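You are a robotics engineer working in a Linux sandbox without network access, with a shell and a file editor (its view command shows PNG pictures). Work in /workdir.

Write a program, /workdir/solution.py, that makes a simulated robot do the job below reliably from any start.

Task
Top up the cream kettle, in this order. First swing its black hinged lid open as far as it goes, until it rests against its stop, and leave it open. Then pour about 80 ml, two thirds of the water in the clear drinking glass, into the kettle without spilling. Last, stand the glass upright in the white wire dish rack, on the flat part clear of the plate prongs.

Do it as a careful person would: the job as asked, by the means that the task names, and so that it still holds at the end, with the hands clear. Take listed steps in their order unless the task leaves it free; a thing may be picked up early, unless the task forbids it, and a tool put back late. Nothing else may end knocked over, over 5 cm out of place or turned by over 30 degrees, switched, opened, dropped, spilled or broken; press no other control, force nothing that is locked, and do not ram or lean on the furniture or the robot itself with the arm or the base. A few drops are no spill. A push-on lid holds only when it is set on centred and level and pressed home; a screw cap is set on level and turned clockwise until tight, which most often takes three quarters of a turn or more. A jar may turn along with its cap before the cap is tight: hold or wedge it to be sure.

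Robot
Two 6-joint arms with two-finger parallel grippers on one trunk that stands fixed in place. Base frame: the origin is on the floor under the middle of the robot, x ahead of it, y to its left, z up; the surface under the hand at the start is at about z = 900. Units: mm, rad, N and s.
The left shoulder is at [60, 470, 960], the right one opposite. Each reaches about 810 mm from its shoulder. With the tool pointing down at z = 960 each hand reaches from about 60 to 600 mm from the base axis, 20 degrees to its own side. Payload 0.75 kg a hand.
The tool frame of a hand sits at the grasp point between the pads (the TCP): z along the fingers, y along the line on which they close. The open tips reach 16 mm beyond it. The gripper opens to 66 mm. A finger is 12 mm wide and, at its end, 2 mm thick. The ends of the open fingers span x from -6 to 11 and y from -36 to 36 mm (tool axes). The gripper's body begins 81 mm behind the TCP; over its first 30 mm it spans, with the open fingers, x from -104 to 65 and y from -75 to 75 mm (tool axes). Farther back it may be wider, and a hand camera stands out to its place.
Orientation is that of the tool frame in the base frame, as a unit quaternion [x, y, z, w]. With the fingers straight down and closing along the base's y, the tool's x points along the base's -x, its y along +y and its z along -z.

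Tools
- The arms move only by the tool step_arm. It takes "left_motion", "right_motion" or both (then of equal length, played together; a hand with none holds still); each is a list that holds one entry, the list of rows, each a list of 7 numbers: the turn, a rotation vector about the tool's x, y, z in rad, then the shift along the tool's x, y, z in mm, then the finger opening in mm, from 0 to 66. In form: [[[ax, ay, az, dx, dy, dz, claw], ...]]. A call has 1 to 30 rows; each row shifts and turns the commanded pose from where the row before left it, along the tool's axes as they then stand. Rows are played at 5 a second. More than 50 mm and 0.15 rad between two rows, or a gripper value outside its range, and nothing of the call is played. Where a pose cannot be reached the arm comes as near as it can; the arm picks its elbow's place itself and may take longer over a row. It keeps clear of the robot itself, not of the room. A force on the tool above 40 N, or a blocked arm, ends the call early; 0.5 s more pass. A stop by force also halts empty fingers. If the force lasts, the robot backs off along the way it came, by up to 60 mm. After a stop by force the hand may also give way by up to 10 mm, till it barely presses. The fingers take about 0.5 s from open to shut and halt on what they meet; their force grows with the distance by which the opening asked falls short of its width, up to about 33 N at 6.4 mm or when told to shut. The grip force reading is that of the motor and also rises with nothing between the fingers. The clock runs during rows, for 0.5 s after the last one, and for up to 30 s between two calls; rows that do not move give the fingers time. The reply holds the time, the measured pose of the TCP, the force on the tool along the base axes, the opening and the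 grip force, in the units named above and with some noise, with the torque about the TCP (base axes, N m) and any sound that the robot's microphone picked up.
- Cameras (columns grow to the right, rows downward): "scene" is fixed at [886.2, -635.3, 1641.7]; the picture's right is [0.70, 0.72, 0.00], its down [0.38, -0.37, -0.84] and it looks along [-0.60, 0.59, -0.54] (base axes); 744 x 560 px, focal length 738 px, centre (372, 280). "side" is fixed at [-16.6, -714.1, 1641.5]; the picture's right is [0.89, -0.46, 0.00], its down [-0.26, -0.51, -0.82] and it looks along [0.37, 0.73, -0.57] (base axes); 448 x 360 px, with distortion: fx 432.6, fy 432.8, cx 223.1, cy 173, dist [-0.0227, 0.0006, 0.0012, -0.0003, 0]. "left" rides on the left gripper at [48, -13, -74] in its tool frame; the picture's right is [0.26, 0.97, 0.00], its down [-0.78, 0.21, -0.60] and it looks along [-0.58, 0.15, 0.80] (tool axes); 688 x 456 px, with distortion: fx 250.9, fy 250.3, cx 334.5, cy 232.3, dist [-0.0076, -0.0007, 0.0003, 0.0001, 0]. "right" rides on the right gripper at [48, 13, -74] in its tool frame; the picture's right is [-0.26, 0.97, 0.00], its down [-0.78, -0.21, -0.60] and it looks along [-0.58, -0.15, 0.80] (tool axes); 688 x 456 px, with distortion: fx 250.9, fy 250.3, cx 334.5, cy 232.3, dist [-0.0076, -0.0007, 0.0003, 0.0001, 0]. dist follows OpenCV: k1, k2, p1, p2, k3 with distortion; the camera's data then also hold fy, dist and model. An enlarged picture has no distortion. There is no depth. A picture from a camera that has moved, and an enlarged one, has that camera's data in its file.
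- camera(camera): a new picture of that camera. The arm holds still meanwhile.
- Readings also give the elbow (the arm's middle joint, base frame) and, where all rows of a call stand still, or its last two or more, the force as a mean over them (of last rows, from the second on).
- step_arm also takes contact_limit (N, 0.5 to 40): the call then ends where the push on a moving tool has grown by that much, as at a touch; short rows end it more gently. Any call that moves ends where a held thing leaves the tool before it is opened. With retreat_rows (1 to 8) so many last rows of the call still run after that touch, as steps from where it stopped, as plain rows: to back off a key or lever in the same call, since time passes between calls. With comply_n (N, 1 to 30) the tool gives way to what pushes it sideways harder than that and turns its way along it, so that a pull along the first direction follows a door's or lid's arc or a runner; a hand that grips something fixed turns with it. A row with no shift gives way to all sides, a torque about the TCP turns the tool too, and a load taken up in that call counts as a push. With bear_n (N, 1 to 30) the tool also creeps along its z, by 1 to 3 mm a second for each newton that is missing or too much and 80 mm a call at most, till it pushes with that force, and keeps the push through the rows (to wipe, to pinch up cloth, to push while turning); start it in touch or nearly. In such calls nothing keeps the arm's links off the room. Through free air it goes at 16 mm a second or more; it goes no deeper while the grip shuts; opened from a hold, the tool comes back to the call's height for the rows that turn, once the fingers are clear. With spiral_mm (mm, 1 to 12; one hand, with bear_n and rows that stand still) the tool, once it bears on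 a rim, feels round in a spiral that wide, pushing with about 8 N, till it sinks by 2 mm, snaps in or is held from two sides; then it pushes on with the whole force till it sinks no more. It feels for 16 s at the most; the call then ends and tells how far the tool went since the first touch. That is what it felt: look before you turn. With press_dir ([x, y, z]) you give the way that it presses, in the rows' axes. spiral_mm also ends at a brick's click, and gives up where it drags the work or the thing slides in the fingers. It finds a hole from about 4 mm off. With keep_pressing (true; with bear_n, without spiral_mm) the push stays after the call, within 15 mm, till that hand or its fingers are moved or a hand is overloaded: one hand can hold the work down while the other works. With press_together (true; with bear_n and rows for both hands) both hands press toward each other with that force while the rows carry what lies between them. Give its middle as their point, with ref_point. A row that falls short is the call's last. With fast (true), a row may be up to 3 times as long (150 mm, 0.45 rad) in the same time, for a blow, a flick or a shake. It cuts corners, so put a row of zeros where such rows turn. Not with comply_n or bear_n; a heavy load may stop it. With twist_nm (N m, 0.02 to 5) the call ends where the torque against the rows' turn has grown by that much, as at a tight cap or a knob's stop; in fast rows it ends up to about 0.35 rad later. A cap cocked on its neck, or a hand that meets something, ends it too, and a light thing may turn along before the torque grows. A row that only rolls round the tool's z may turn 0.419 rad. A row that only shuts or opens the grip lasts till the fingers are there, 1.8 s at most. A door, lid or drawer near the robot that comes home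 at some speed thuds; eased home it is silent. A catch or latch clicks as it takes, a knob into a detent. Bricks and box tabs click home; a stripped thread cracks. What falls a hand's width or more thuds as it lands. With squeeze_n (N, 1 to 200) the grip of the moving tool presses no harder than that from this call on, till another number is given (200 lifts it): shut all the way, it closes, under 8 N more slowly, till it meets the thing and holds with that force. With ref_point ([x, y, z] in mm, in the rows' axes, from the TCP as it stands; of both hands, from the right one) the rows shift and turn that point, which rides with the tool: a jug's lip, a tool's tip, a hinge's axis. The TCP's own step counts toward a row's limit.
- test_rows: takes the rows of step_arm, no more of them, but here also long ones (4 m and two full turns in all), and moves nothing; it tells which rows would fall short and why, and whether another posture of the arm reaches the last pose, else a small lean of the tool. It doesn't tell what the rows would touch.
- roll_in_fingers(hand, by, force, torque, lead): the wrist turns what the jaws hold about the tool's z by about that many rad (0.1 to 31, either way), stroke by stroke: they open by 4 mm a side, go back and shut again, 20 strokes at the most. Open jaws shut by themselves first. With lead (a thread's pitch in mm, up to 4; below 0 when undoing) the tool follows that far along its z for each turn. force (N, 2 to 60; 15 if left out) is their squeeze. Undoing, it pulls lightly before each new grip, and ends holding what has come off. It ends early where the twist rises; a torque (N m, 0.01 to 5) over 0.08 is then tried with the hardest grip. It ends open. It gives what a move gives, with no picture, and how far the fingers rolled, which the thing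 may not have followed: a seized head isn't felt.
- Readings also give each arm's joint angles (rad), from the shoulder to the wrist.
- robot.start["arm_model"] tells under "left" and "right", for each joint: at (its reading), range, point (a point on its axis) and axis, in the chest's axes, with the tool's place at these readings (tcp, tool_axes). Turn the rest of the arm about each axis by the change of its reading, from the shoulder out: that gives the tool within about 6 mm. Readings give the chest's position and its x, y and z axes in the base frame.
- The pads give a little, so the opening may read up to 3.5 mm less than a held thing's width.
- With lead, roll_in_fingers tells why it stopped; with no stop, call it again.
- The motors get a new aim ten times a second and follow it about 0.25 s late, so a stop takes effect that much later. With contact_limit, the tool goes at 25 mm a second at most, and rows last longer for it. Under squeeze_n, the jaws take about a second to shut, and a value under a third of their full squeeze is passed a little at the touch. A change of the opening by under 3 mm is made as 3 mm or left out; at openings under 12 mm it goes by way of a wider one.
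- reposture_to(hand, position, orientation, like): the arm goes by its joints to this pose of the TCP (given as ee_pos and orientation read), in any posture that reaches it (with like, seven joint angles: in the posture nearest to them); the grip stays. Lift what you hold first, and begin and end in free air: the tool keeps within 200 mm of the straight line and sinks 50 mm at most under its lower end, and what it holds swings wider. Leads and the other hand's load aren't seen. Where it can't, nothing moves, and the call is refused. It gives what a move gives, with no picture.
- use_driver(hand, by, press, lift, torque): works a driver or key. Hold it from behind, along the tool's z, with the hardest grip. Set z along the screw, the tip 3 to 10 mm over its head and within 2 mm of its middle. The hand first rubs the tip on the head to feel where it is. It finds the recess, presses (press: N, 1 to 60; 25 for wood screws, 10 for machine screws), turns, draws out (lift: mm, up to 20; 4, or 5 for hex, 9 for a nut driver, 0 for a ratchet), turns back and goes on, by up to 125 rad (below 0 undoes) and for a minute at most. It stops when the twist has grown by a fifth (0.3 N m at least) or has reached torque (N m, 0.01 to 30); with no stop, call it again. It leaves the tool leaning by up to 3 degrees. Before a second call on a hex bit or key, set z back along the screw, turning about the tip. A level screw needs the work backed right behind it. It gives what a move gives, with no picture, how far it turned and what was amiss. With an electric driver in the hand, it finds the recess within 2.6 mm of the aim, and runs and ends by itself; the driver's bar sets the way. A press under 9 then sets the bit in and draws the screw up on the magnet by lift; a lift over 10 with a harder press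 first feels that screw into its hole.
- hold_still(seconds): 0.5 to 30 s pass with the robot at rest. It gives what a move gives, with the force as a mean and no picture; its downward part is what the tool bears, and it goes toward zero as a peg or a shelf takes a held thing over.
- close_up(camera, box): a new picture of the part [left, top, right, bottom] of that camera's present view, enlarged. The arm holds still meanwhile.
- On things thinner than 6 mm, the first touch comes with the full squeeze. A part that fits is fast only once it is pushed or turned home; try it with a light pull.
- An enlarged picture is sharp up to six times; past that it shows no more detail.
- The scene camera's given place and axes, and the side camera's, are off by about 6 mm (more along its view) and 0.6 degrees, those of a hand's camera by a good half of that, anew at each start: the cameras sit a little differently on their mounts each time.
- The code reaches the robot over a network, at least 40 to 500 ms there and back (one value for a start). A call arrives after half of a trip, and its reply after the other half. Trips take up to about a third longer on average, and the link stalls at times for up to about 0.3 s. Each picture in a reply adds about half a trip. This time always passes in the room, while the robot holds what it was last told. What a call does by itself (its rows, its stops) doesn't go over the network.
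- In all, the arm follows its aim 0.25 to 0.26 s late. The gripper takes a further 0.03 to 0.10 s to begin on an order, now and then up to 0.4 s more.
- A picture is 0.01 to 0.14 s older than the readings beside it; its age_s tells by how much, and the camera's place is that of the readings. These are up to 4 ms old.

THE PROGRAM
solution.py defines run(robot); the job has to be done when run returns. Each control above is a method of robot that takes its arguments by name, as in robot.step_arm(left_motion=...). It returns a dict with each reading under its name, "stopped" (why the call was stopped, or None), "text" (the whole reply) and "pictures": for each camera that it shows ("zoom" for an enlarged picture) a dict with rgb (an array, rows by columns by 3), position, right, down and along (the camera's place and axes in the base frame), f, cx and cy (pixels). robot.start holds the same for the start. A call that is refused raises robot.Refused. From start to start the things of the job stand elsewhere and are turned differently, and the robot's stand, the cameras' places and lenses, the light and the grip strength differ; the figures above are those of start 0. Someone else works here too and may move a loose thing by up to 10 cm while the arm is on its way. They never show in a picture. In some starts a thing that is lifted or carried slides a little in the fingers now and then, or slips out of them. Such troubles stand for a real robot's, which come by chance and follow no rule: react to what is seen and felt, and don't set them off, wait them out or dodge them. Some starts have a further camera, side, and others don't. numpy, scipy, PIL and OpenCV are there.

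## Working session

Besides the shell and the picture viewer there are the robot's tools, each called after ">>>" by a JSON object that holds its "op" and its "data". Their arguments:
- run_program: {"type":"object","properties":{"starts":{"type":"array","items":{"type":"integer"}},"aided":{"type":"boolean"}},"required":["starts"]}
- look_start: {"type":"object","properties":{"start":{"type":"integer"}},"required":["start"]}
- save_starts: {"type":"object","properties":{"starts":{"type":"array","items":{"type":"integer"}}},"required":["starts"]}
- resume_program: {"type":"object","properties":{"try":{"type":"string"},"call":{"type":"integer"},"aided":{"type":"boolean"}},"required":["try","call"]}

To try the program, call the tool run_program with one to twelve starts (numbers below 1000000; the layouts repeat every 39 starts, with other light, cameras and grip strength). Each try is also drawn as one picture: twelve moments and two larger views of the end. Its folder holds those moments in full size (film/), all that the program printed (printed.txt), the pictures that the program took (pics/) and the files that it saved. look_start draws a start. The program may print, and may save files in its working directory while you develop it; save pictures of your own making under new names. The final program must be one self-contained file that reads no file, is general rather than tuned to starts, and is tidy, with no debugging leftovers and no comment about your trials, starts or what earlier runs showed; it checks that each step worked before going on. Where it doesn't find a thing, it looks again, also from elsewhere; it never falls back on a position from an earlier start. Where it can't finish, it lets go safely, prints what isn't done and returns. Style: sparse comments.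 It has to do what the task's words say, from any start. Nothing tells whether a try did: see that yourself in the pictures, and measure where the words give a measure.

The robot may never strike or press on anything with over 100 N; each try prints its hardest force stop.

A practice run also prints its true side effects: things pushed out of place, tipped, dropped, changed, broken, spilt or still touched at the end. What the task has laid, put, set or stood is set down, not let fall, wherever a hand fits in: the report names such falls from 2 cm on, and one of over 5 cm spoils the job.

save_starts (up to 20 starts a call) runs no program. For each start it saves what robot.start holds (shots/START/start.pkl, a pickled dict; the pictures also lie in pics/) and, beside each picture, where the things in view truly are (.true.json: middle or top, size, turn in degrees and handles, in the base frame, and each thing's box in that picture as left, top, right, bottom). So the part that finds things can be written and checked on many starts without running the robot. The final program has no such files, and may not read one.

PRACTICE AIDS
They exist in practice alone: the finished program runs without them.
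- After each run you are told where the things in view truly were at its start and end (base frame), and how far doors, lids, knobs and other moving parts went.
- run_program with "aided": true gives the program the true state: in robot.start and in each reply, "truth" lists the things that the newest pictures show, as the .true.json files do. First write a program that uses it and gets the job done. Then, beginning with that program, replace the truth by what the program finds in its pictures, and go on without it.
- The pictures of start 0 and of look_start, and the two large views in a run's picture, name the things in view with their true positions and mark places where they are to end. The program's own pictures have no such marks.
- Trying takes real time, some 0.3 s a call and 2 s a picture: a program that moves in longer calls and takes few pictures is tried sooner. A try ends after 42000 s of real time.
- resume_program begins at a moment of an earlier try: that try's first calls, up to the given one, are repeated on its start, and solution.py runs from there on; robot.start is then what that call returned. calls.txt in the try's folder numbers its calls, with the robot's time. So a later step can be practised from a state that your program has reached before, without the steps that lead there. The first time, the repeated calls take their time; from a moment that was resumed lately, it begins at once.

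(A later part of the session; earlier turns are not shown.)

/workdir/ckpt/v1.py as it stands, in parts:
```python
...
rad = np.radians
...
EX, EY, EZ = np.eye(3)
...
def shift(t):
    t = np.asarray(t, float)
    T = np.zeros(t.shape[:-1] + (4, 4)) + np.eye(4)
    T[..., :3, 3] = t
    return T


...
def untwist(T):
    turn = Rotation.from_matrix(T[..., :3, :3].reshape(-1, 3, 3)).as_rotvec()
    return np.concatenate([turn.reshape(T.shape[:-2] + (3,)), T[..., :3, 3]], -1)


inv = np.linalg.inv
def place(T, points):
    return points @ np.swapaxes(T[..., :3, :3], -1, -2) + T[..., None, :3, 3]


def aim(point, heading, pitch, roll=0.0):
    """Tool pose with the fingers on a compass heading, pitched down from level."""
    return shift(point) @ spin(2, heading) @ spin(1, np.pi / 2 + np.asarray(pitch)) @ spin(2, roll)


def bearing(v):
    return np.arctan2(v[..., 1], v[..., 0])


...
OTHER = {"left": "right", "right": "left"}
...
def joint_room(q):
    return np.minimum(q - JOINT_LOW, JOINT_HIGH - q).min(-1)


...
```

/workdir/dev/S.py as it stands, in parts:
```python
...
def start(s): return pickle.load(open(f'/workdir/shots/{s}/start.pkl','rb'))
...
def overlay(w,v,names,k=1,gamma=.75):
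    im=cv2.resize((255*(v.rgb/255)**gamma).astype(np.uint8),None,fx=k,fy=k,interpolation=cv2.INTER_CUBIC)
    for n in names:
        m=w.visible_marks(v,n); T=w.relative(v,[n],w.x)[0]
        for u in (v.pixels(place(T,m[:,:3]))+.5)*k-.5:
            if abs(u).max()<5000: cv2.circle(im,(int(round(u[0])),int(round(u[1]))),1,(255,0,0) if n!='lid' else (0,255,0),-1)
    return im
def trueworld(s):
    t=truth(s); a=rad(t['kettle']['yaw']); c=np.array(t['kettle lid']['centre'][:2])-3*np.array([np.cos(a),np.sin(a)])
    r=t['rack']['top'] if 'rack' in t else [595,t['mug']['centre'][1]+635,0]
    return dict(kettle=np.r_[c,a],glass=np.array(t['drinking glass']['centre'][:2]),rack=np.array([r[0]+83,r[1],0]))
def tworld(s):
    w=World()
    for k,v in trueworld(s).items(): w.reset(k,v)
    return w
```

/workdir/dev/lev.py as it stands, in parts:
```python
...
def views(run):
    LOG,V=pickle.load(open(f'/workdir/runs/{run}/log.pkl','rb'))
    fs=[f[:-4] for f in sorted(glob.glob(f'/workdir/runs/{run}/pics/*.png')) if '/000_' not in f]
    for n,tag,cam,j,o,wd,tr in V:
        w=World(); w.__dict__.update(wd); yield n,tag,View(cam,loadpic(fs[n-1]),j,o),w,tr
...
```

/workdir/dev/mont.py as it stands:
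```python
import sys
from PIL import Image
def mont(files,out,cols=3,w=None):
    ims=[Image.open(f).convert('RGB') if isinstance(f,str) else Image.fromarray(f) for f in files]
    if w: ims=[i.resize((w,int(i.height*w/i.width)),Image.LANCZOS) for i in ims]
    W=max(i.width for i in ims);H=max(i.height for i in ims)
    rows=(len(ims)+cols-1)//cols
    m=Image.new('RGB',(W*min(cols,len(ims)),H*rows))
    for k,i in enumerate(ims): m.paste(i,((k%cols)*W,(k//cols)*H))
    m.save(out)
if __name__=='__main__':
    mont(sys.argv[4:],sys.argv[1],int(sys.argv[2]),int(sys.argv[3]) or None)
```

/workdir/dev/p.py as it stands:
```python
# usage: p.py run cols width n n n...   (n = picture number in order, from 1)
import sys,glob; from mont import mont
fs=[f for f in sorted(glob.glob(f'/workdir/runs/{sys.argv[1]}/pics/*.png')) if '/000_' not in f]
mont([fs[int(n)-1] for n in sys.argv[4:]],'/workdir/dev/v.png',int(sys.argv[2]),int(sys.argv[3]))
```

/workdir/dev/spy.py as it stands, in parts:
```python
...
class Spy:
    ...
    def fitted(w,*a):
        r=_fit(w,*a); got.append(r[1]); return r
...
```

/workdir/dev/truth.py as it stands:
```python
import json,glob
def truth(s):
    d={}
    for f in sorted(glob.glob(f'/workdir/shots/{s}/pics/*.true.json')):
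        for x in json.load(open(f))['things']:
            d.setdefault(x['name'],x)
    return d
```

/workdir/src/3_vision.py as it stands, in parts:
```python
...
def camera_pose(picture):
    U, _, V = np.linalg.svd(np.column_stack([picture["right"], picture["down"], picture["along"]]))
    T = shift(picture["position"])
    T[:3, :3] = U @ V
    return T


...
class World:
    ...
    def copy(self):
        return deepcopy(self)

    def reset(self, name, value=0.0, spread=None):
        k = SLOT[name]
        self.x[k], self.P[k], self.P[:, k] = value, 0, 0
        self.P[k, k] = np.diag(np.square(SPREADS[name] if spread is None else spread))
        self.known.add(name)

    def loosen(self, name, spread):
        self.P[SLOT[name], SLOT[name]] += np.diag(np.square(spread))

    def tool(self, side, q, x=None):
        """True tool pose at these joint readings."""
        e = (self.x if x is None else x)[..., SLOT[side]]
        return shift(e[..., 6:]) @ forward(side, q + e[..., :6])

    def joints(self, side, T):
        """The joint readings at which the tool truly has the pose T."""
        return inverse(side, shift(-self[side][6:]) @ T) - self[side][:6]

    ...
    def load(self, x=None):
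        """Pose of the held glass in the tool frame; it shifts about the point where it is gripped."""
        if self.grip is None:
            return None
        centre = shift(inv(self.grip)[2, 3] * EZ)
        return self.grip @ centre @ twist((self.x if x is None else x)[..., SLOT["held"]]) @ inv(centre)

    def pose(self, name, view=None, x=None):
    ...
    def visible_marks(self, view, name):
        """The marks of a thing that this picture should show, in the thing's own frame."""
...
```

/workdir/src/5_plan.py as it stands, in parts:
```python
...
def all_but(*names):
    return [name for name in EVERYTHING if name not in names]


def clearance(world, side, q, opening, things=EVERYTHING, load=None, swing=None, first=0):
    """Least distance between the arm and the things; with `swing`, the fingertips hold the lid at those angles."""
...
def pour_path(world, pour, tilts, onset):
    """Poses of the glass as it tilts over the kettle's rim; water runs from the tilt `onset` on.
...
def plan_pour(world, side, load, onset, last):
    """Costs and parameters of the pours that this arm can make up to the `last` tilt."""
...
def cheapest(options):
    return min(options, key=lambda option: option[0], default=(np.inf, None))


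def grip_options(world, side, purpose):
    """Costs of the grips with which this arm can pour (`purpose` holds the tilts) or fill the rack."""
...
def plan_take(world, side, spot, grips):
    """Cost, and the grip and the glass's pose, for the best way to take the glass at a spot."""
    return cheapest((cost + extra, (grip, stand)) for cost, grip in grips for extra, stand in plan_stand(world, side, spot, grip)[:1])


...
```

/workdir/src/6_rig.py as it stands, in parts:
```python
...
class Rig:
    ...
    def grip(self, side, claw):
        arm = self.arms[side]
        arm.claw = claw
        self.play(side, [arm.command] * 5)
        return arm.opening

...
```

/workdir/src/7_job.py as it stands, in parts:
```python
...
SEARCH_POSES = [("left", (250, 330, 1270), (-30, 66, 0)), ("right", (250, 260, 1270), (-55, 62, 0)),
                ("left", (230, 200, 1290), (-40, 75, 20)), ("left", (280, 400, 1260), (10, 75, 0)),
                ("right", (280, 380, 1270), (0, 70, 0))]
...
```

```bash
cd /workdir; sed -n '30,40p;84,142p' runs/013_start3/log.txt | cut -c1-190 | sed 's/cpu [0-9]* K \[[^]]*\] -*[0-9]* lid [0-9.]* [0-9]*//'; sed -n '128,136p;165,171p;186,201p' runs/013_start3/calls.txt | tr '\n' ';'
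```

```text
[ 26   59]   see 11 scene* <genexpr> kettle 0.77 lid 0.99
[ 31   65] press_on right 36 -> True cpu 0 K [-0.  0.] 0 lid -0.00 0 G [-1.1  1. ] [410.0, 198.0, 956.0] 0
[ 38   75]   see 12 left still_there rack 0.84 lid 0.80 fingers 0.52
[ 39   75]   see 13 scene* <genexpr> kettle 0.77
[ 42   81] grip left 0.00 -> 22.90 cpu 0 K [0. 0.] -1 lid -0.00 0 G [-1.1  1.1] [410.0, 198.0, 956.0] 0
[ 44   83] REPLY stopped in row 2 (left hand): the force on the tool passed its limit at 40 N (the readings are from after the stop); the commanded pose is now the measured one time_s: 82.7 
[ 44   83] pull_knob TROUBLE the left arm was stopped (stopped in row 2 (left hand): the force on the tool passed its limit at 40 N (the readings are from after the stop); the commanded pose
[ 46   86] grip left 38.00 -> 37.80  G [-1.1  1.1] [410.0, 198.0, 956.0] 0
[ 49   91] swing_lid TROUBLE the right arm did not get where it was sent
[ 53  102] grip right 66.00 -> 65.80  G [-1.1  1.1] [410.0, 198.0, 956.0] 0
[ 57  112] grip left 66.00 -> 65.80  G [-1.1  1.1] [410.0, 198.0, 956.0] 0
[128  248]   see 35 scene* <genexpr> rack 0.55 glass 0.68
[132  256] grip left 0.00 -> 56.10  G [-1.4  2.4] [410.0, 197.0, 956.0] 0
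[134  260] grip left 0.00 -> 56.10  H [-1.4  1.4 33.2] tilt 0 0.20 [0. 0.] [0. 0. 0.]
[134  260] lift left -> True  H [-1.4  1.4 33.2] tilt 0 0.20 [0. 0.] [0. 0. 0.]
[134  260] take left -> None  H [-1.4  1.4 33.2] tilt 0 0.20 [0. 0.] [0. 0. 0.]
[134  260] fetch -> left  H [-1.4  1.4 33.2] tilt 0 0.20 [0. 0.] [0. 0. 0.]
[138  276]   see 36 left check_hold kettle 0.59 held 0.08!
[139  276]   see 37 scene* check_hold
[139  276] check_hold left -> None  H [-1.4  0.  34.6] tilt 2 0.10 [ 0. -0.] [-0.  0.  0.]
[140  276]   see 38 left still_there kettle 0.62 held 0.08!
[142  281]   see 39 left check_hold kettle 0.61 held 0.21!
[143  281]   see 40 scene* check_hold held 0.42
[143  281] check_hold left -> None  H [-16.4 -10.   17.3] tilt 42 43.00 [-0.2  0.9] [-1.4 -0.1 -8.8]
[144  281]   see 41 left still_there kettle 0.59 held 0.15!
[148  294]   see 42 left check_hold kettle 0.66 held 0.14!
[149  294]   see 43 scene* check_hold held 0.73
[149  294] check_hold left -> None  H [-15.9 -10.4   1.2] tilt 73 71.80 [-0.4 -3.9] [  0.5  -0.5 -15.7]
[152  306] pour left 0.96 1.33 -> None  H [-1.  -0.9 17.4] tilt 2 0.80 [-0.4 -3.9] [  0.5  -0.5 -15.7]
[152  306] grip_options left rack -> [13, 8, 5, 10, 6] cpu 2
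[152  306] plan_spot -> (np.float64(13.225469767557435), array([408.6, 199.3, 900. ])) cpu 1
[156  323]   see 44 left check_hold rack 0.36 held 0.10!
[157  323]   see 45 scene* check_hold held 0.33
[157  323] check_hold left -> None  H [-0.4  2.3 19.8] tilt 4 1.90 [-0.3 -2.2] [ -3.6   0.2 -17.9]
[159  326]   see 46 left check_hold rack 0.35 held 0.08!
[160  326]   see 47 scene* check_hold held 0.68
[160  326] check_hold left -> None  H [-0.3  3.5 12.6] tilt 2 2.40 [-1.5 -0. ] [ -1.3   1.4 -23.6]
[167  337] press_on left 40 -> True  H [-0.3  4.4 12.6] tilt 0 0.60 [-1.5 -0. ] [ -1.3   1.4 -23.6]
[169  339] REPLY None time_s: 339.4 | left_ee_pos: [417.8, 194.0, 1003.5] | left_orientation: [-0.238, 0.77, 0.197, 0.559] | left_wrist_force: [-0.5, 0.4, 0.6] | left_mean force: [-0.38, 0.1
[169  339] grip left 66.00 -> 66.00  G [-0.3  4.4] [410.0, 195.0, 956.0] 0
[169  339] drop_hold left 900.00 -> None  G [-0.3  4.4] [410.0, 195.0, 956.0] 0
[170  342] set_down left -> None  G [0.7 4.4] [409.0, 195.0, 956.0] 0
[173  351]   see 48 left inspect_glass rack 0.77 kettle 0.72 glass 0.49 fingers 0.87
[175  351]   see 49 left* inspect_glass glass 0.72
[175  351]   see 50 scene* inspect_glass glass 0.67
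[176  351] bare_spots -> 11 cpu 0
[176  351] water_level -> [36.0, 0.64] cpu 0
[176  351] water_level -> [36.5, 0.67] cpu 0
[176  351] water -> 36.71  G [-0.4  3.2] [409.0, 195.0, 956.0] 0
[176  351] grip_options left rack -> [13, 8, 5, 11, 6] cpu 2
[178  356]   see 52 left inspect_glass rack 0.76 kettle 0.74 glass 0.51 fingers 0.87
[180  356]   see 53 left* inspect_glass glass 0.75
[180  356]   see 54 scene* inspect_glass glass 0.67
[181  356] bare_spots -> 12 cpu 0
[183  358]   see 56 left still_there rack 0.72 kettle 0.85 glass 0.52 fingers 0.90
[190  368]   see 57 left still_there rack 0.67 kettle 0.75 glass 0.50 fingers 0.90
[198  382] grip left 0.00 -> 54.80  G [-0.4  3.1] [409.0, 195.0, 956.0] 0
[200  386] grip left 0.00 -> 54.80  H [ 9.8 -6.2  8.5] tilt 4 6.60 [0. 0.] [0. 0. 0.]
[200  386] lift left -> True  H [ 9.8 -6.2  8.5] tilt 4 6.60 [0. 0.] [0. 0. 0.]
[200  386] take left -> None  H [ 9.8 -6.2  8.5] tilt 4 6.60 [0. 0.] [0. 0. 0.]
[200  386] fetch rack -> left  H [ 9.8 -6.2  8.5] tilt 4 6.60 [0. 0.] [0. 0. 0.]
[203  397]   see 58 left check_hold rack 0.47 held 0.48
[204  397]   see 59 scene* check_hold held 0.26
[204  397] check_hold left -> None  H [ 8.5  8.  16.1] tilt 0 4.90 [0.5 3.7] [-1.7  0.4  6.1]
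[206  403]   see 60 left check_hold rack 0.41 held 0.15!
[207  403]   see 61 scene* check_hold held 0.44
[207  403] check_hold left -> None  H [ 4.6  5.2 17. ] tilt 3 2.00 [0.7 7.8] [-4.3  0.5  5.7]
[214  414] press_on left 40 -> True  H [ 8.4  7.7 16.2] tilt 0 3.70 [0.7 7.8] [-4.3  0.5  5.7]
[216  417] grip left 66.00 -> 66.00  G [5.4 9.7] [622.0, 429.0, 984.0] 0
[216  417] drop_hold left 927.50 -> None  G [5.4 9.7] [622.0, 429.0, 984.0] 0
128 248.6 s close_up;129 252.0 s step_arm;130 253.2 s step_arm;131 254.1 s step_arm;132 255.9 s step_arm;133 258.4 s step_arm;134 260.0 s step_arm;135 265.3 s step_arm;136 270.3 s step_arm;165 334.1 s step_arm;166 335.2 s step_arm;167 336.6 s step_arm;168 337.6 s step_arm;169 339.4 s step_arm;170 342.5 s step_arm;171 346.8 s step_arm;186 364.4 s step_arm;187 365.8 s step_arm;188 367.2 s step_arm;189 368.5 s step_arm;190 368.6 s camera;191 371.9 s step_arm;192 373.3 s step_arm;193 374.8 s step_arm;194 376.2 s step_arm;195 377.8 s step_arm;196 379.3 s step_arm;197 380.3 s step_arm;198 382.0 s step_arm;199 384.6 s step_arm;200 386.1 s step_arm;201 391.6 s step_arm;
```

```bash
cd /workdir/dev; cat > t.py <<'E'
from lev import *
for n,tag,v,w,tr in views('013_start3'):
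    if n in(56,57,58,60): print(n,tag,v.joints['left'],w['left'][:6],w.tool('left',v.joints['left'])[:3,3])
    if n==57: W=w
spot=W.pose('glass')[:3,3]
c,(grip,stand)=plan_take(W,'left',spot,grip_options(W,'left','rack'))
print(c,W.joints('left',stand@grip),np.degrees(bearing(stand[:3,0])),np.degrees(np.arcsin(-grip[2,2])),grip[:3,3])
for b in (100,50,0): print(clearance(W,'left',W.joints('left',stand@grip@shift(-b*EZ)),66,all_but('glass')))
E
python t.py; ls ../runs/013_start3/film; python p.py 013_start3 3 500 37 45 57 58 59 61
```

```text
56 still_there [-0.68 -0.27  1.96  0.05  0.83 -0.01] [ 0.01  0.   -0.01 -0.03 -0.01 -0.01] [ 366.1   232.61 1066.29]
57 still_there [-0.68 -0.15  1.97  0.04  0.68  0.01] [ 0.01  0.   -0.01 -0.03 -0.01 -0.02] [ 391.43  211.08 1029.75]
58 check_hold [-0.23  0.41  0.83  0.44  1.47 -0.79] [ 0.01  0.   -0.01 -0.03 -0.01 -0.02] [ 599.79  434.34 1143.37]
60 check_hold [-0.22  0.4   1.27  0.63  1.03 -1.02] [ 0.01  0.   -0.01 -0.04 -0.01 -0.01] [ 627.12  448.22 1029.12]
7.7659949731761255 [-0.68 -0.02  1.96  0.04  0.61 -0.  ] -37.94888800256042 54.99999999999998 [ 1.72  0.   87.54]
107.0667190449476
101.88385895760244
71.05671767883882
00_0s.png
01_36s.png
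02_61s.png
03_84s.png
04_110s.png
05_140s.png
06_168s.png
07_212s.png
08_248s.png
09_314s.png
10_356s.png
11_428s.png
```

View /workdir/dev/v.png

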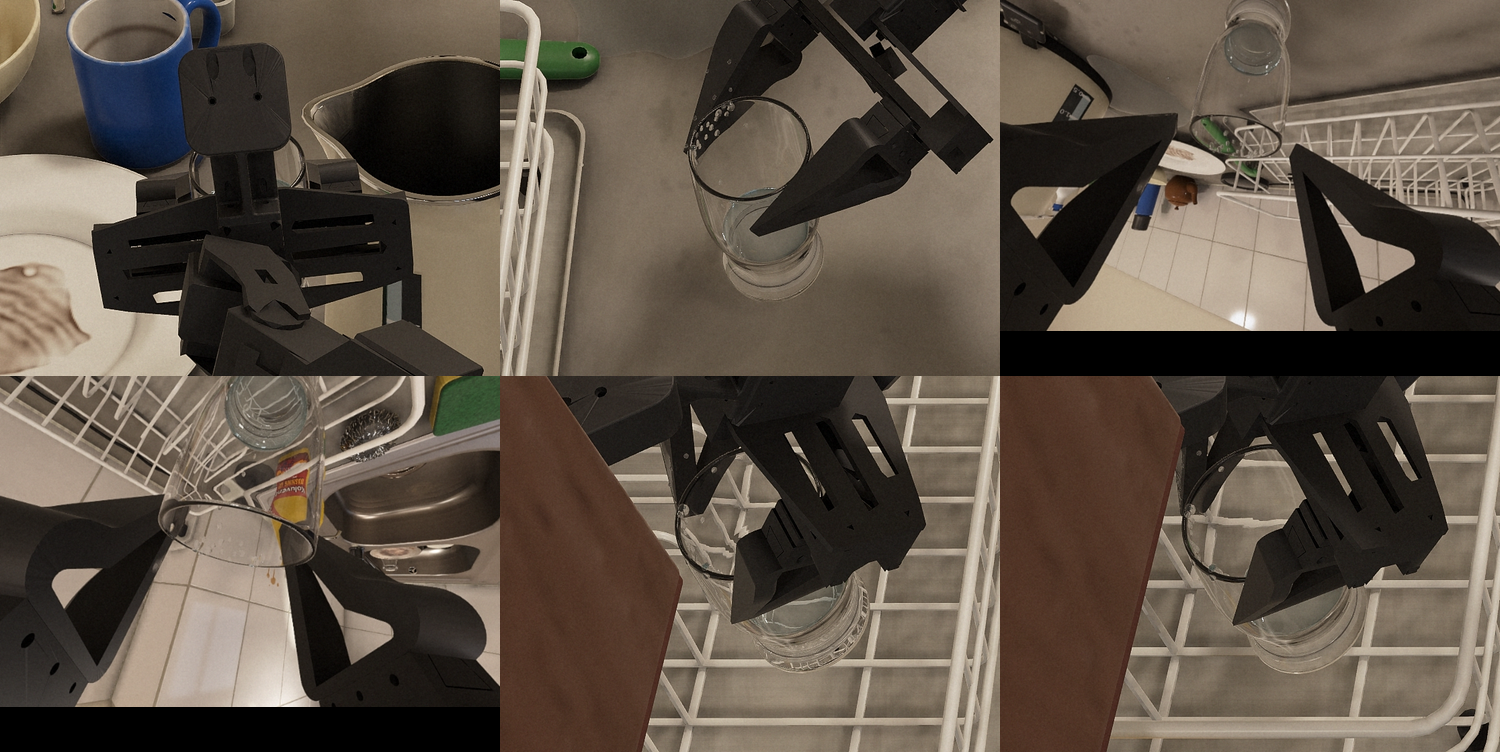

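```bash
cd /workdir; grep -h "REPLY stopped" runs/013_start{3,6}/log.txt | cut -c170-420; grep -h plan_opening runs/013_start*/log.txt | cut -c1-80; echo; tail -n +1 runs/013_start1/log.txt | head -14 | cut -c1-150; echo; grep -v "see " runs/013_start4/log.txt | sed 's/cpu [0-9]* K /K/' | cut -c1-150 | head -64 | grep -v -E "grip (left|right)|water_level|bare_"
```

```text
red one time_s: 82.7 | left_ee_pos: [376.0, -108.0, 1131.9] | left_orientation: [0.324, 0.828, -0.138, 0.436] | left_wrist_force: [4.4, -12.6, 9.4] | left_moment: [0.36, 0.13, 0.13] | left_gripper_width: 22.9 | left_finger_force: 26.1 | left_joint ang
red one time_s: 72.5 | left_ee_pos: [366.2, -33.1, 1140.9] | left_orientation: [0.684, 0.563, -0.372, 0.276] | left_wrist_force: [10.0, -8.5, 8.2] | left_moment: [0.29, 0.34, -0.44] | left_gripper_width: 22.8 | left_finger_force: 31.8 | left_joint ang
[ 15   35] plan_opening -> (5, 'right', np.float64(0.65)) cpu 0
[ 15   36] plan_opening -> (6, 'left', np.float64(0.65)) cpu 0
[ 61  125] plan_opening -> (6, 'left', np.float64(0.65)) cpu 0
[ 15   36] plan_opening -> (9, 'left', np.float64(0.3)) cpu 0
[ 15   37] plan_opening -> (7, 'right', np.float64(0.3)) cpu 0
[ 15   34] plan_opening -> (6, 'left', np.float64(0.3)) cpu 0
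[ 54  113] plan_opening -> (6, 'left', np.float64(0.3)) cpu 0

[  0    0]   see 0 left survey fingers 0.97
[  0    0]   see 0 right survey fingers 0.94
[  4    5]   see 2 left find fingers 0.95
[  4    5] located rack 0.00 -> True cpu 4
[  4    5] located body 0 -> True cpu 1
[  4    5] located glass 0 -> False cpu 1
[  8   20]   see 3 right find rack 0.74 kettle 0.43 fingers 0.92
[  8   20] located glass 0 -> False cpu 2
[  9   26] find TROUBLE no free way for the left arm
[  9   26] regroup -> None cpu 0 K [ 2. -2.] 87 lid -0.00 0 G [-415. -157.] [415.0, 157.0, 956.0] 0
[  9   26]   see 0 left survey fingers 0.98
[  9   26]   see 0 right survey fingers 0.94
[ 12   30]   see 5 left find fingers 0.95
[ 12   30] located rack 0.00 -> True cpu 3

[  4    5] located rack 0.00 -> True cpu 5
[  4    5] located body 0 -> True cpu 1
[  4    5] located glass 0 -> True cpu 1
[ 15   36] read_lid -> 0.00 K[3. 0.] 0 lid -0.00 0 G [1.7 2.3] [322.0, 139.0, 956.0] 0
[ 15   36] study_kettle -> None K[3. 0.] 0 lid -0.00 0 G [1.7 2.3] [322.0, 139.0, 956.0] 0
[ 15   36] find rack kettle glass -> None K[3. 0.] 0 lid -0.00 0 G [1.7 2.3] [322.0, 139.0, 956.0] 0
[ 15   36] plan_opening -> (9, 'left', np.float64(0.3)) cpu 0
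[ 32   67] press_on right 36 -> True K[3. 0.] 0 lid -0.00 0 G [1.2 2.3] [322.0, 139.0, 956.0] 0
[ 57  106] pull_knob left 0.00 -> None K[ 9. -8.] 0 lid 82.00 82 G [1.2 2.3] [322.0, 139.0, 956.0] 0
[ 64  124] swing_lid -> None K[ 9. -7.] 1 lid 81.80 82 G [1.2 2.3] [322.0, 139.0, 956.0] 0
[ 70  139] read_lid -> 1.43 K[3. 1.] 3 lid 81.80 82 G [1.2 2.3] [322.0, 139.0, 956.0] 0
[ 70  139] review_lid -> None K[3. 1.] 3 lid 81.80 82 G [1.2 2.3] [322.0, 139.0, 956.0] 0
[ 75  143] water -> 122.31 K[3. 1.] 3 lid 81.80 82 G [0.9 2.4] [322.0, 139.0, 956.0] 0
[ 75  143] grip_options left -> [] cpu 1
[ 75  143] grip_options right -> [10, 10, 10, 12] cpu 1
[101  191] lift right -> True K[-46.  75.] 3 lid 81.90 82 H [0.7 0.5 6.7] tilt 0 0.30 [0. 0.] [0. 0. 0.]
[101  191] take right -> None K[-46.  75.] 3 lid 81.90 82 H [0.7 0.5 6.7] tilt 0 0.30 [0. 0.] [0. 0. 0.]
[101  191] fetch -> right K[-46.  75.] 3 lid 81.90 82 H [0.7 0.5 6.7] tilt 0 0.30 [0. 0.] [0. 0. 0.]
[101  191] pour TROUBLE no free way for the right arm
[102  193] plan_spot -> (np.float64(6.58073998291799), array([322.4, 138.9, 900. ])) cpu 0
[105  194] check_hold right -> None K[-46.  75.] 3 lid 81.90 82 H [0.3 1.5 5.1] tilt 1 1.30 [-0.9 -0.6] [ 0.6  0.3 -1.4]
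[108  198] check_hold right -> None K[-46.  75.] 3 lid 81.90 82 H [0.1 2.1 5.1] tilt 1 0.30 [-1.  -0.2] [ 0.6  0.5 -2.2]
[111  202] press_on right 40 -> True K[-46.  75.] 3 lid 81.90 82 H [0.3 1.8 4.9] tilt 0 0.90 [-1.  -0.2] [ 0.6  0.5 -2.2]
[113  205] drop_hold right 900.00 -> None K[-46.  75.] 3 lid 81.90 82 G [0.3 1.8] [322.0, 138.0, 956.0] 0
[114  208] set_down right -> None K[-46.  75.] 3 lid 81.90 82 G [0.3 1.8] [322.0, 138.0, 956.0] 0
[116  219] regroup -> None K[-46.  75.] 3 lid 81.90 82 G [0.3 1.8] [322.0, 138.0, 956.0] 0
[121  224] water -> 122.31 K[-46.  75.] 3 lid 81.90 82 G [0.4 1.8] [322.0, 138.0, 956.0] 0
[121  224] grip_options left -> [] cpu 1
[121  224] grip_options right -> [10, 10, 10, 12] cpu 1
[142  265] lift right -> True K[-46.  75.] 3 lid 81.90 82 H [-1.4  1.3 -2. ] tilt 0 0.20 [0. 0.] [0. 0. 0.]
[142  265] take right -> None K[-46.  75.] 3 lid 81.90 82 H [-1.4  1.3 -2. ] tilt 0 0.20 [0. 0.] [0. 0. 0.]
[142  265] fetch -> right K[-46.  75.] 3 lid 81.90 82 H [-1.4  1.3 -2. ] tilt 0 0.20 [0. 0.] [0. 0. 0.]
[142  265] pour TROUBLE no free way for the right arm
[143  267] plan_spot -> (np.float64(6.359406030463085), array([321.9, 138.5, 900. ])) cpu 0
[146  269] check_hold right -> None K[-46.  75.] 3 lid 81.90 82 H [ 0.8  1.4 -2.5] tilt 0 0.30 [-0.2  0.2] [ 1.2  0.1 -0.3]
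[149  272] check_hold right -> None K[-46.  75.] 3 lid 81.90 82 H [ 1.5  0.5 -1.8] tilt 0 0.40 [-0.2  0.1] [ 1.2  0.1 -0.6]
[156  282] press_on right 40 -> True K[-46.  75.] 3 lid 81.90 82 H [ 0.4  1.2 -2.1] tilt 0 0.20 [-0.2  0.1] [ 1.2  0.1 -0.6]
[158  284] drop_hold right 900.00 -> None K[-46.  75.] 3 lid 81.90 82 G [1.4 0.2] [320.0, 139.0, 956.0] 0
[159  288] set_down right -> None K[-46.  75.] 3 lid 81.90 82 G [1.4 0.2] [320.0, 139.0, 956.0] 0
[161  300] regroup -> None K[-46.  75.] 3 lid 81.90 82 G [1.4 0.2] [320.0, 139.0, 956.0] 0
[166  304] water -> 121.70 K[-46.  75.] 3 lid 81.90 82 G [1.2 1. ] [320.0, 139.0, 956.0] 0
[166  304] grip_options left -> [] cpu 1
[166  304] grip_options right -> [10, 10, 10, 12] cpu 1
```

```bash
cd /workdir/dev; cat > t.py <<'E'
from lev import *
class O: pass
def other(v,s): o=O(); o.q=v.joints[OTHER[s]]; o.opening=66; return o
V={n:(v,w) for n,tag,v,w,tr in views('013_start1')}
v,w=V[3]
for side,p,a in SEARCH_POSES:
    sg=1 if side=='left' else -1
    q=w.joints(side,aim(np.multiply(p,[1,sg,1]),*rad(a)*[sg,1,sg])); print(side,q,joint_room(q),clearance(w,side,q,66))
for n in (2,):
    v,w=V[n]; t=tworld(1); w.reset('glass',t['glass'],[6,6]); w.reset('kettle',t['kettle'],[5,5,.05]); w.reset('rack',t['rack'],[5,5,.01]); r,sh=w.fitted(v,['glass','kettle','rack']); print(sh)
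    cv2.imwrite('v.png',overlay(r,v,['glass'],1.5)[...,::-1])
for run,side,n in (('013_start4','right',None),('013_start6','left',None)):
    L=[(n,tag,v,w) for n,tag,v,w,tr in views(run) if w.hand]
    n,tag,v,w=L[0 if run[-1]=='4' else -1]
    P=cheapest(plan_pour(w,side,w.load(),rad(55),rad(77)))[1]
    g=w.joints(side,pour_path(w,P,np.array([0.]),rad(55))[0]@inv(w.load()))
    a=v.joints[side] if run[-1]=='4' else w.joints(side,shift(45*EZ)@plan_take(w,side,w.pose('glass')[:3,3],[(0,inv(w.load()))])[1][1]@inv(w.load()))
    print(run,np.degrees(P[:2]),P[2],'\n',a,w.tool(side,a)[:3,3],'\n',g,w.tool(side,g)[:3,3],w['kettle'])
E
python t.py
```

```text
left [-0.71 -0.43  1.29  0.12  1.9  -0.1 ] 0.17904657501205312 105.68255514884822
right [ 0.77 -0.35  1.26  0.09  1.75 -0.15] 0.3305623395181436 108.41526092396339
left [-1.08  0.06  0.65  0.16  2.22  0.1 ] -0.13799919728913546 105.28403920003484
left [-0.45 -0.34  1.22  0.21  2.07 -0.48] 0.0062666613513355784 107.14888412044047
right [ 0.54 -0.36  1.22 -0.19  1.97  0.43] 0.10646942224014411 108.22116873512505
{'glass': np.float64(0.33509867630224255), 'kettle': np.float64(0.7921593364922803), 'rack': np.float64(0.7732196425441384)}
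013_start4 [109.1 169.1] 8.0 
 [ 1.39  0.74  1.03 -1.19  0.91  1.44] [324.96 139.18 997.67] 
 [ 0.33  0.57  0.99  1.1   1.59 -1.59] [ 487.44 -138.44 1099.99] [ 365.49 -117.36    2.29]
013_start6 [-19.31  55.69] 30.0 
 [-1.22  0.01  2.3   1.14  1.66 -2.37] [ 303.46  318.87 1008.47] 
 [-1.47  0.71  0.77  1.23  1.2  -1.37] [ 288.97 -131.87 1128.73] [354.9  -26.77   1.75]
```

View /workdir/dev/v.png

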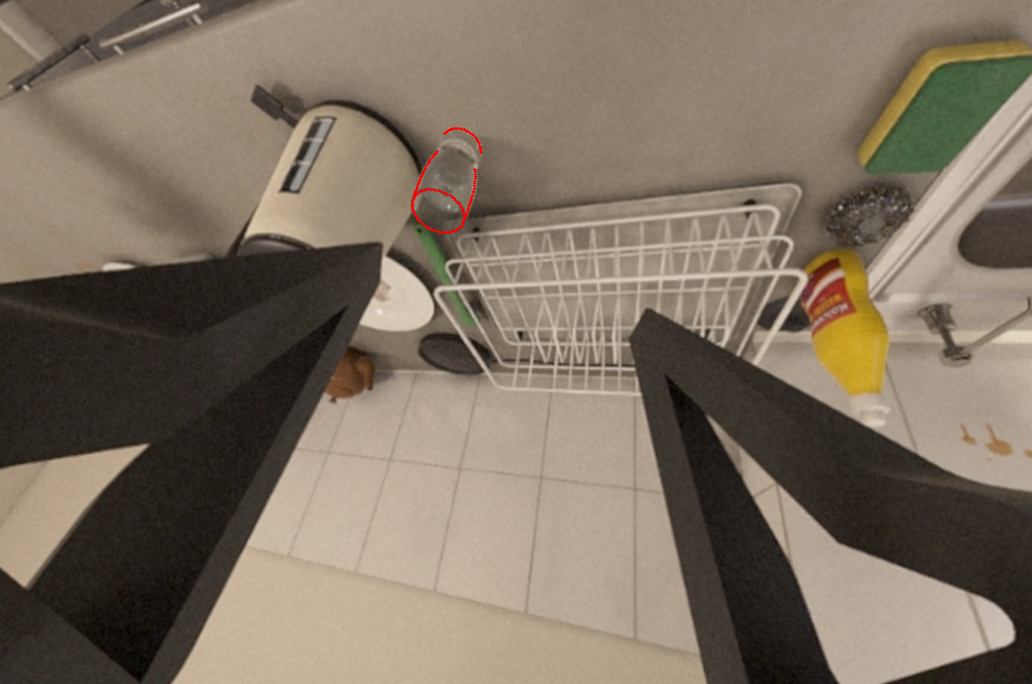

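```bash
cd /workdir/dev; python - <<'E'
from mont import mont
mont(['/workdir/runs/013_start3/pics/000_scene.png','/workdir/runs/013_start3/film/05_140s.png'],'v.png',2,744)
E
```

```text
(no output)
```

View /workdir/dev/v.png

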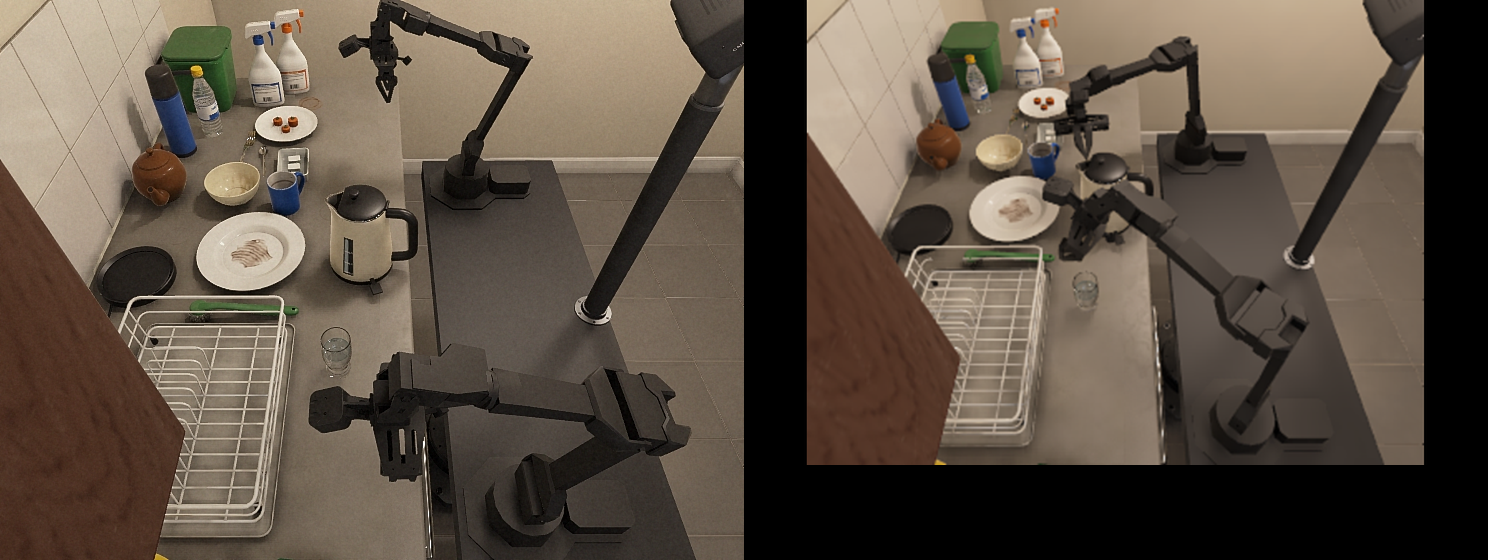

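```bash
cd /workdir/dev; cat > t.py <<'E'
from S import *
ims=[]
for s in range(39):
    st=start(s); p=st['pictures']['scene']; r=p['rgb'].astype(int)
    brown=((r[...,0]>1.35*r[...,1])&(r[...,0]>1.6*r[...,2])&(r[...,0]<150)).mean()
    if brown>.03: print(s,p['position'],round(brown,2),trueworld(s)['rack'][:2],'side' in st['pictures']); ims.append(p['rgb'])
mont(ims[:6],'v.png',3,496)
E
python t.py
```

```text
3 [ 332.3  761.5 1865.9] 0.13 [678. 310.] True
21 [-191.2  649.4 1732.6] 0.04 [678. 310.] True
24 [ 257.4  811.9 1789.2] 0.05 [678. 310.] True
36 [  751.7 -1057.7  1927. ] 0.59 [678. 310.] True
```

View /workdir/dev/v.png

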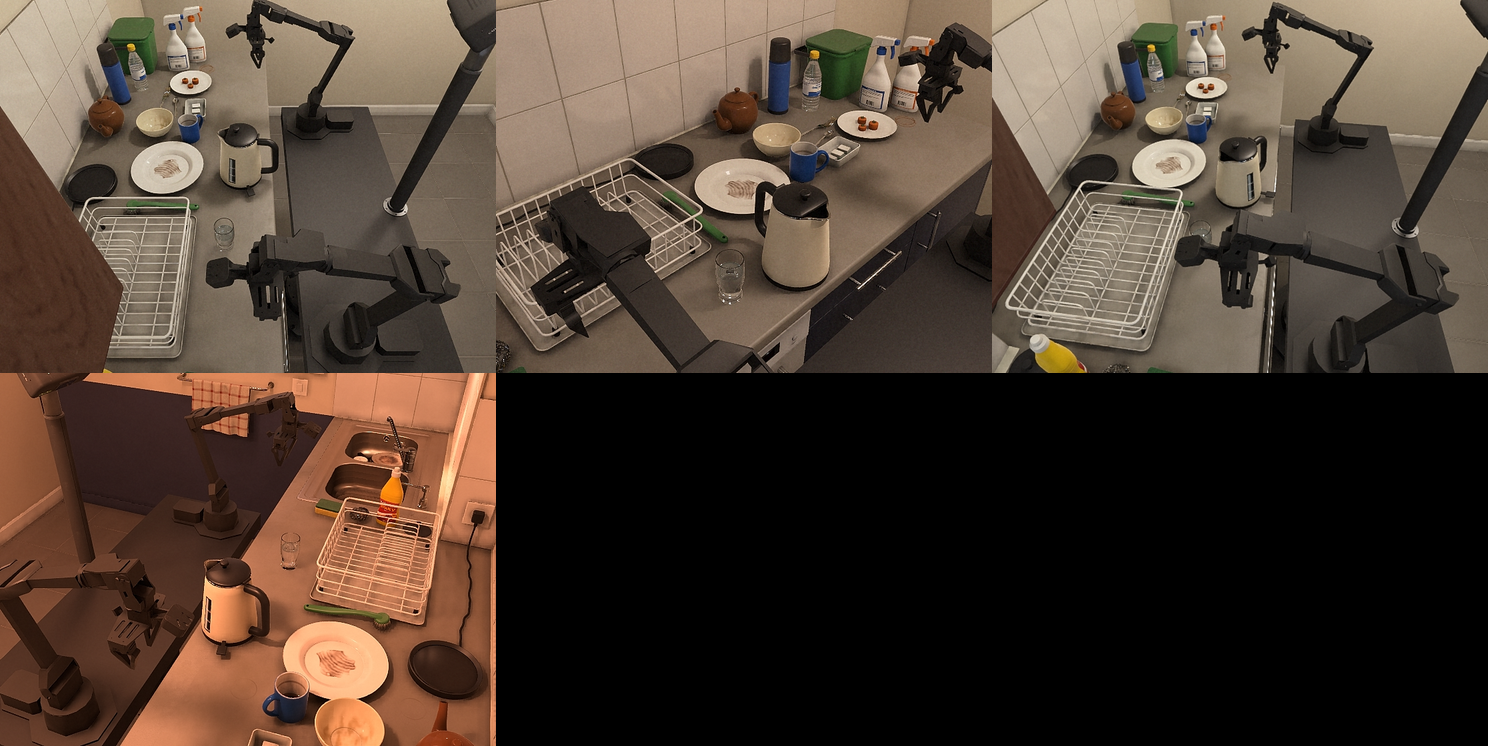

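```bash
cd /workdir/dev; cat > t.py <<'E'
from S import *
def ray(s,u):
    p=start(s)['pictures']['scene']; T=camera_pose(p); return T[:3,3],T[:3,:3]@[(u[0]-p['cx'])/p['f'],(u[1]-p['cy'])/p['f'],1]
for s,u in ((3,(185,430)),(3,(0,165)),(3,(157,560)),(24,(100,345)),(24,(0,178)),(24,(0,445))):
    o,d=ray(s,u); print(s,u,[ (o+d*(z-o[2])/d[2]).round().tolist() for z in (1400,1500,1600)])
E
python t.py
```

```text
3 (185, 430) [[511.0, 566.0, 1400.0], [472.0, 608.0, 1500.0], [434.0, 650.0, 1600.0]]
3 (0, 165) [[869.0, 173.0, 1400.0], [754.0, 300.0, 1500.0], [639.0, 426.0, 1600.0]]
3 (157, 560) [[507.0, 675.0, 1400.0], [470.0, 694.0, 1500.0], [432.0, 712.0, 1600.0]]
24 (100, 345) [[545.0, 544.0, 1400.0], [471.0, 613.0, 1500.0], [397.0, 682.0, 1600.0]]
24 (0, 178) [[804.0, 304.0, 1400.0], [663.0, 434.0, 1500.0], [523.0, 565.0, 1600.0]]
24 (0, 445) [[576.0, 648.0, 1400.0], [494.0, 690.0, 1500.0], [412.0, 732.0, 1600.0]]
```

```bash
cd /workdir/dev; cat > t.py <<'E'
from lev import *
for n,tag,v,w,tr in views('013_start3'):
    if n==57: W,q=w,v.joints['left']
spot=W.pose('glass')[:3,3]
c,(grip,stand)=plan_take(W,'left',spot,grip_options(W,'left','rack'))
print(np.degrees(W.joints('left',stand@grip@shift(-50*EZ))-q), untwist(inv(W.tool('left',q))@stand@grip@shift(-50*EZ)))
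def err(w,v,tr):
    G=w.pose('held',v); return (place(G,56*EZ[None])[0]-tr['drinking glass']['centre']).round(), round(np.degrees(np.arccos(G[2,2]))-tr['drinking glass']['tilt'])
for run in ('013_start3','013_start4','013_start5','013_start6'):
  k=0
  for n,tag,v,w,tr in views(run):
    if tag=='check_hold' and (run[-1]=='3' or k<6):
        k+=1; o=[]
        for sp in (None,np.r_[rad([.7,6,.01]),3,.5,14]):
            u=w.copy()
            if sp is not None: u.loosen('held',sp)
            r,sh=u.fitted(v,['held']); o+=[round(float(sh.get('held',-1)),2),*err(r,v,tr),'|']
        print(run[-1],n,v.camera,len(w.visible_marks(v,'held')),*o)
E
python t.py
```

```text
[-0.06  0.01 -0.67  0.31  2.9  -0.39] [-0.    0.04 -0.    5.08  0.34 -2.29]
3 36 left 103 0.08 [-1. -1. 35.] -1 | 0.36 [-1.  0.  2.] -2 |
3 37 scene 4 -1.0 [-1.  0. 35.] -2 | -1.0 [-1.  0. 35.] -2 |
3 39 left 103 0.21 [-21. -16.  23.] 2 | 0.43 [-2.  2. -1.] -1 |
3 40 scene 76 0.42 [-16. -10.  17.] 1 | 0.7 [-9. -7.  8.] 1 |
3 42 left 96 0.15 [-25. -15.   6.] 0 | 0.31 [-4.  0. -2.] 2 |
3 43 scene 54 0.73 [-16. -10.   1.] -1 | 0.73 [-14.  -6.   2.] 0 |
3 44 left 94 0.11 [ 5.  6. 23.] -4 | 0.38 [  2.   5. -18.] -2 |
3 45 scene 135 0.33 [-0.  2. 20.] -2 | 0.64 [1. 3. 4.] 0 |
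3 46 left 95 0.1 [ 1.  2. 21.] -1 | 0.48 [-0.  1. -1.] 0 |
3 47 scene 135 0.68 [-0.  3. 13.] 0 | 0.65 [-0.  2.  4.] 0 |
3 58 left 86 0.42 [10. 11. 17.] 5 | 0.63 [ 3.  6. -2.] 2 |
3 59 scene 96 0.26 [ 9.  8. 16.] 5 | 0.28 [ 8.  8. 16.] 4 |
3 60 left 83 0.17 [10.  9. 18.] 0 | 0.43 [7. 6. 2.] 5 |
3 61 scene 108 0.44 [ 5.  5. 17.] -1 | 0.52 [ 3.  3. 10.] -2 |
4 25 right 91 0.25 [-1. -0.  5.] 1 | 0.28 [-2. -1. -4.] 1 |
4 26 scene 136 0.75 [0. 1. 5.] 0 | 0.74 [1. 1. 4.] 0 |
4 27 right 95 0.24 [0. 1. 3.] -1 | 0.43 [  0.   2. -40.] 8 |
4 28 scene 136 0.75 [0. 2. 5.] -1 | 0.75 [0. 2. 4.] -1 |
4 39 right 90 0.3 [-1.  1. -4.] 2 | 0.3 [-1.  1.  2.] 4 |
4 40 scene 135 0.63 [ 1.  1. -3.] 0 | 0.69 [0. 2. 2.] 0 |
5 26 left 107 0.29 [-1. -1.  3.] -1 | 0.28 [-1. -5.  4.] 4 |
5 27 scene 141 0.63 [-0. -1.  2.] -1 | 0.62 [-1. -1.  2.] -1 |
5 29 left 104 0.42 [-3. -1.  1.] 1 | 0.47 [-1. -3. -3.] -2 |
5 30 scene 136 0.68 [-1.  1.  0.] 0 | 0.68 [-1.  1. -1.] 0 |
5 32 left 93 0.51 [-5. -5. -0.] -1 | 0.48 [-2. -8. -3.] -4 |
5 33 scene 136 0.57 [-4. -2. -2.] -1 | 0.5 [-1. -1. -3.] 1 |
6 33 left 99 0.46 [-2.  0.  3.] 1 | 0.46 [ 1. -1. -3.] 3 |
6 34 scene 137 0.6 [-3.  1.  0.] 1 | 0.63 [-0.  0.  1.] 1 |
6 36 left 96 0.29 [-1.  2. -0.] 1 | 0.3 [-3. -2. -5.] 0 |
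6 37 scene 138 0.58 [-1.  2. -1.] 1 | 0.59 [-1.  2. -2.] 0 |
6 39 left 97 0.3 [ 0.  3. -2.] 1 | 0.36 [ 1. -1. -3.] 0 |
6 40 scene 138 0.59 [ 1.  3. -3.] 0 | 0.61 [ 1.  3. -3.] 0 |
```

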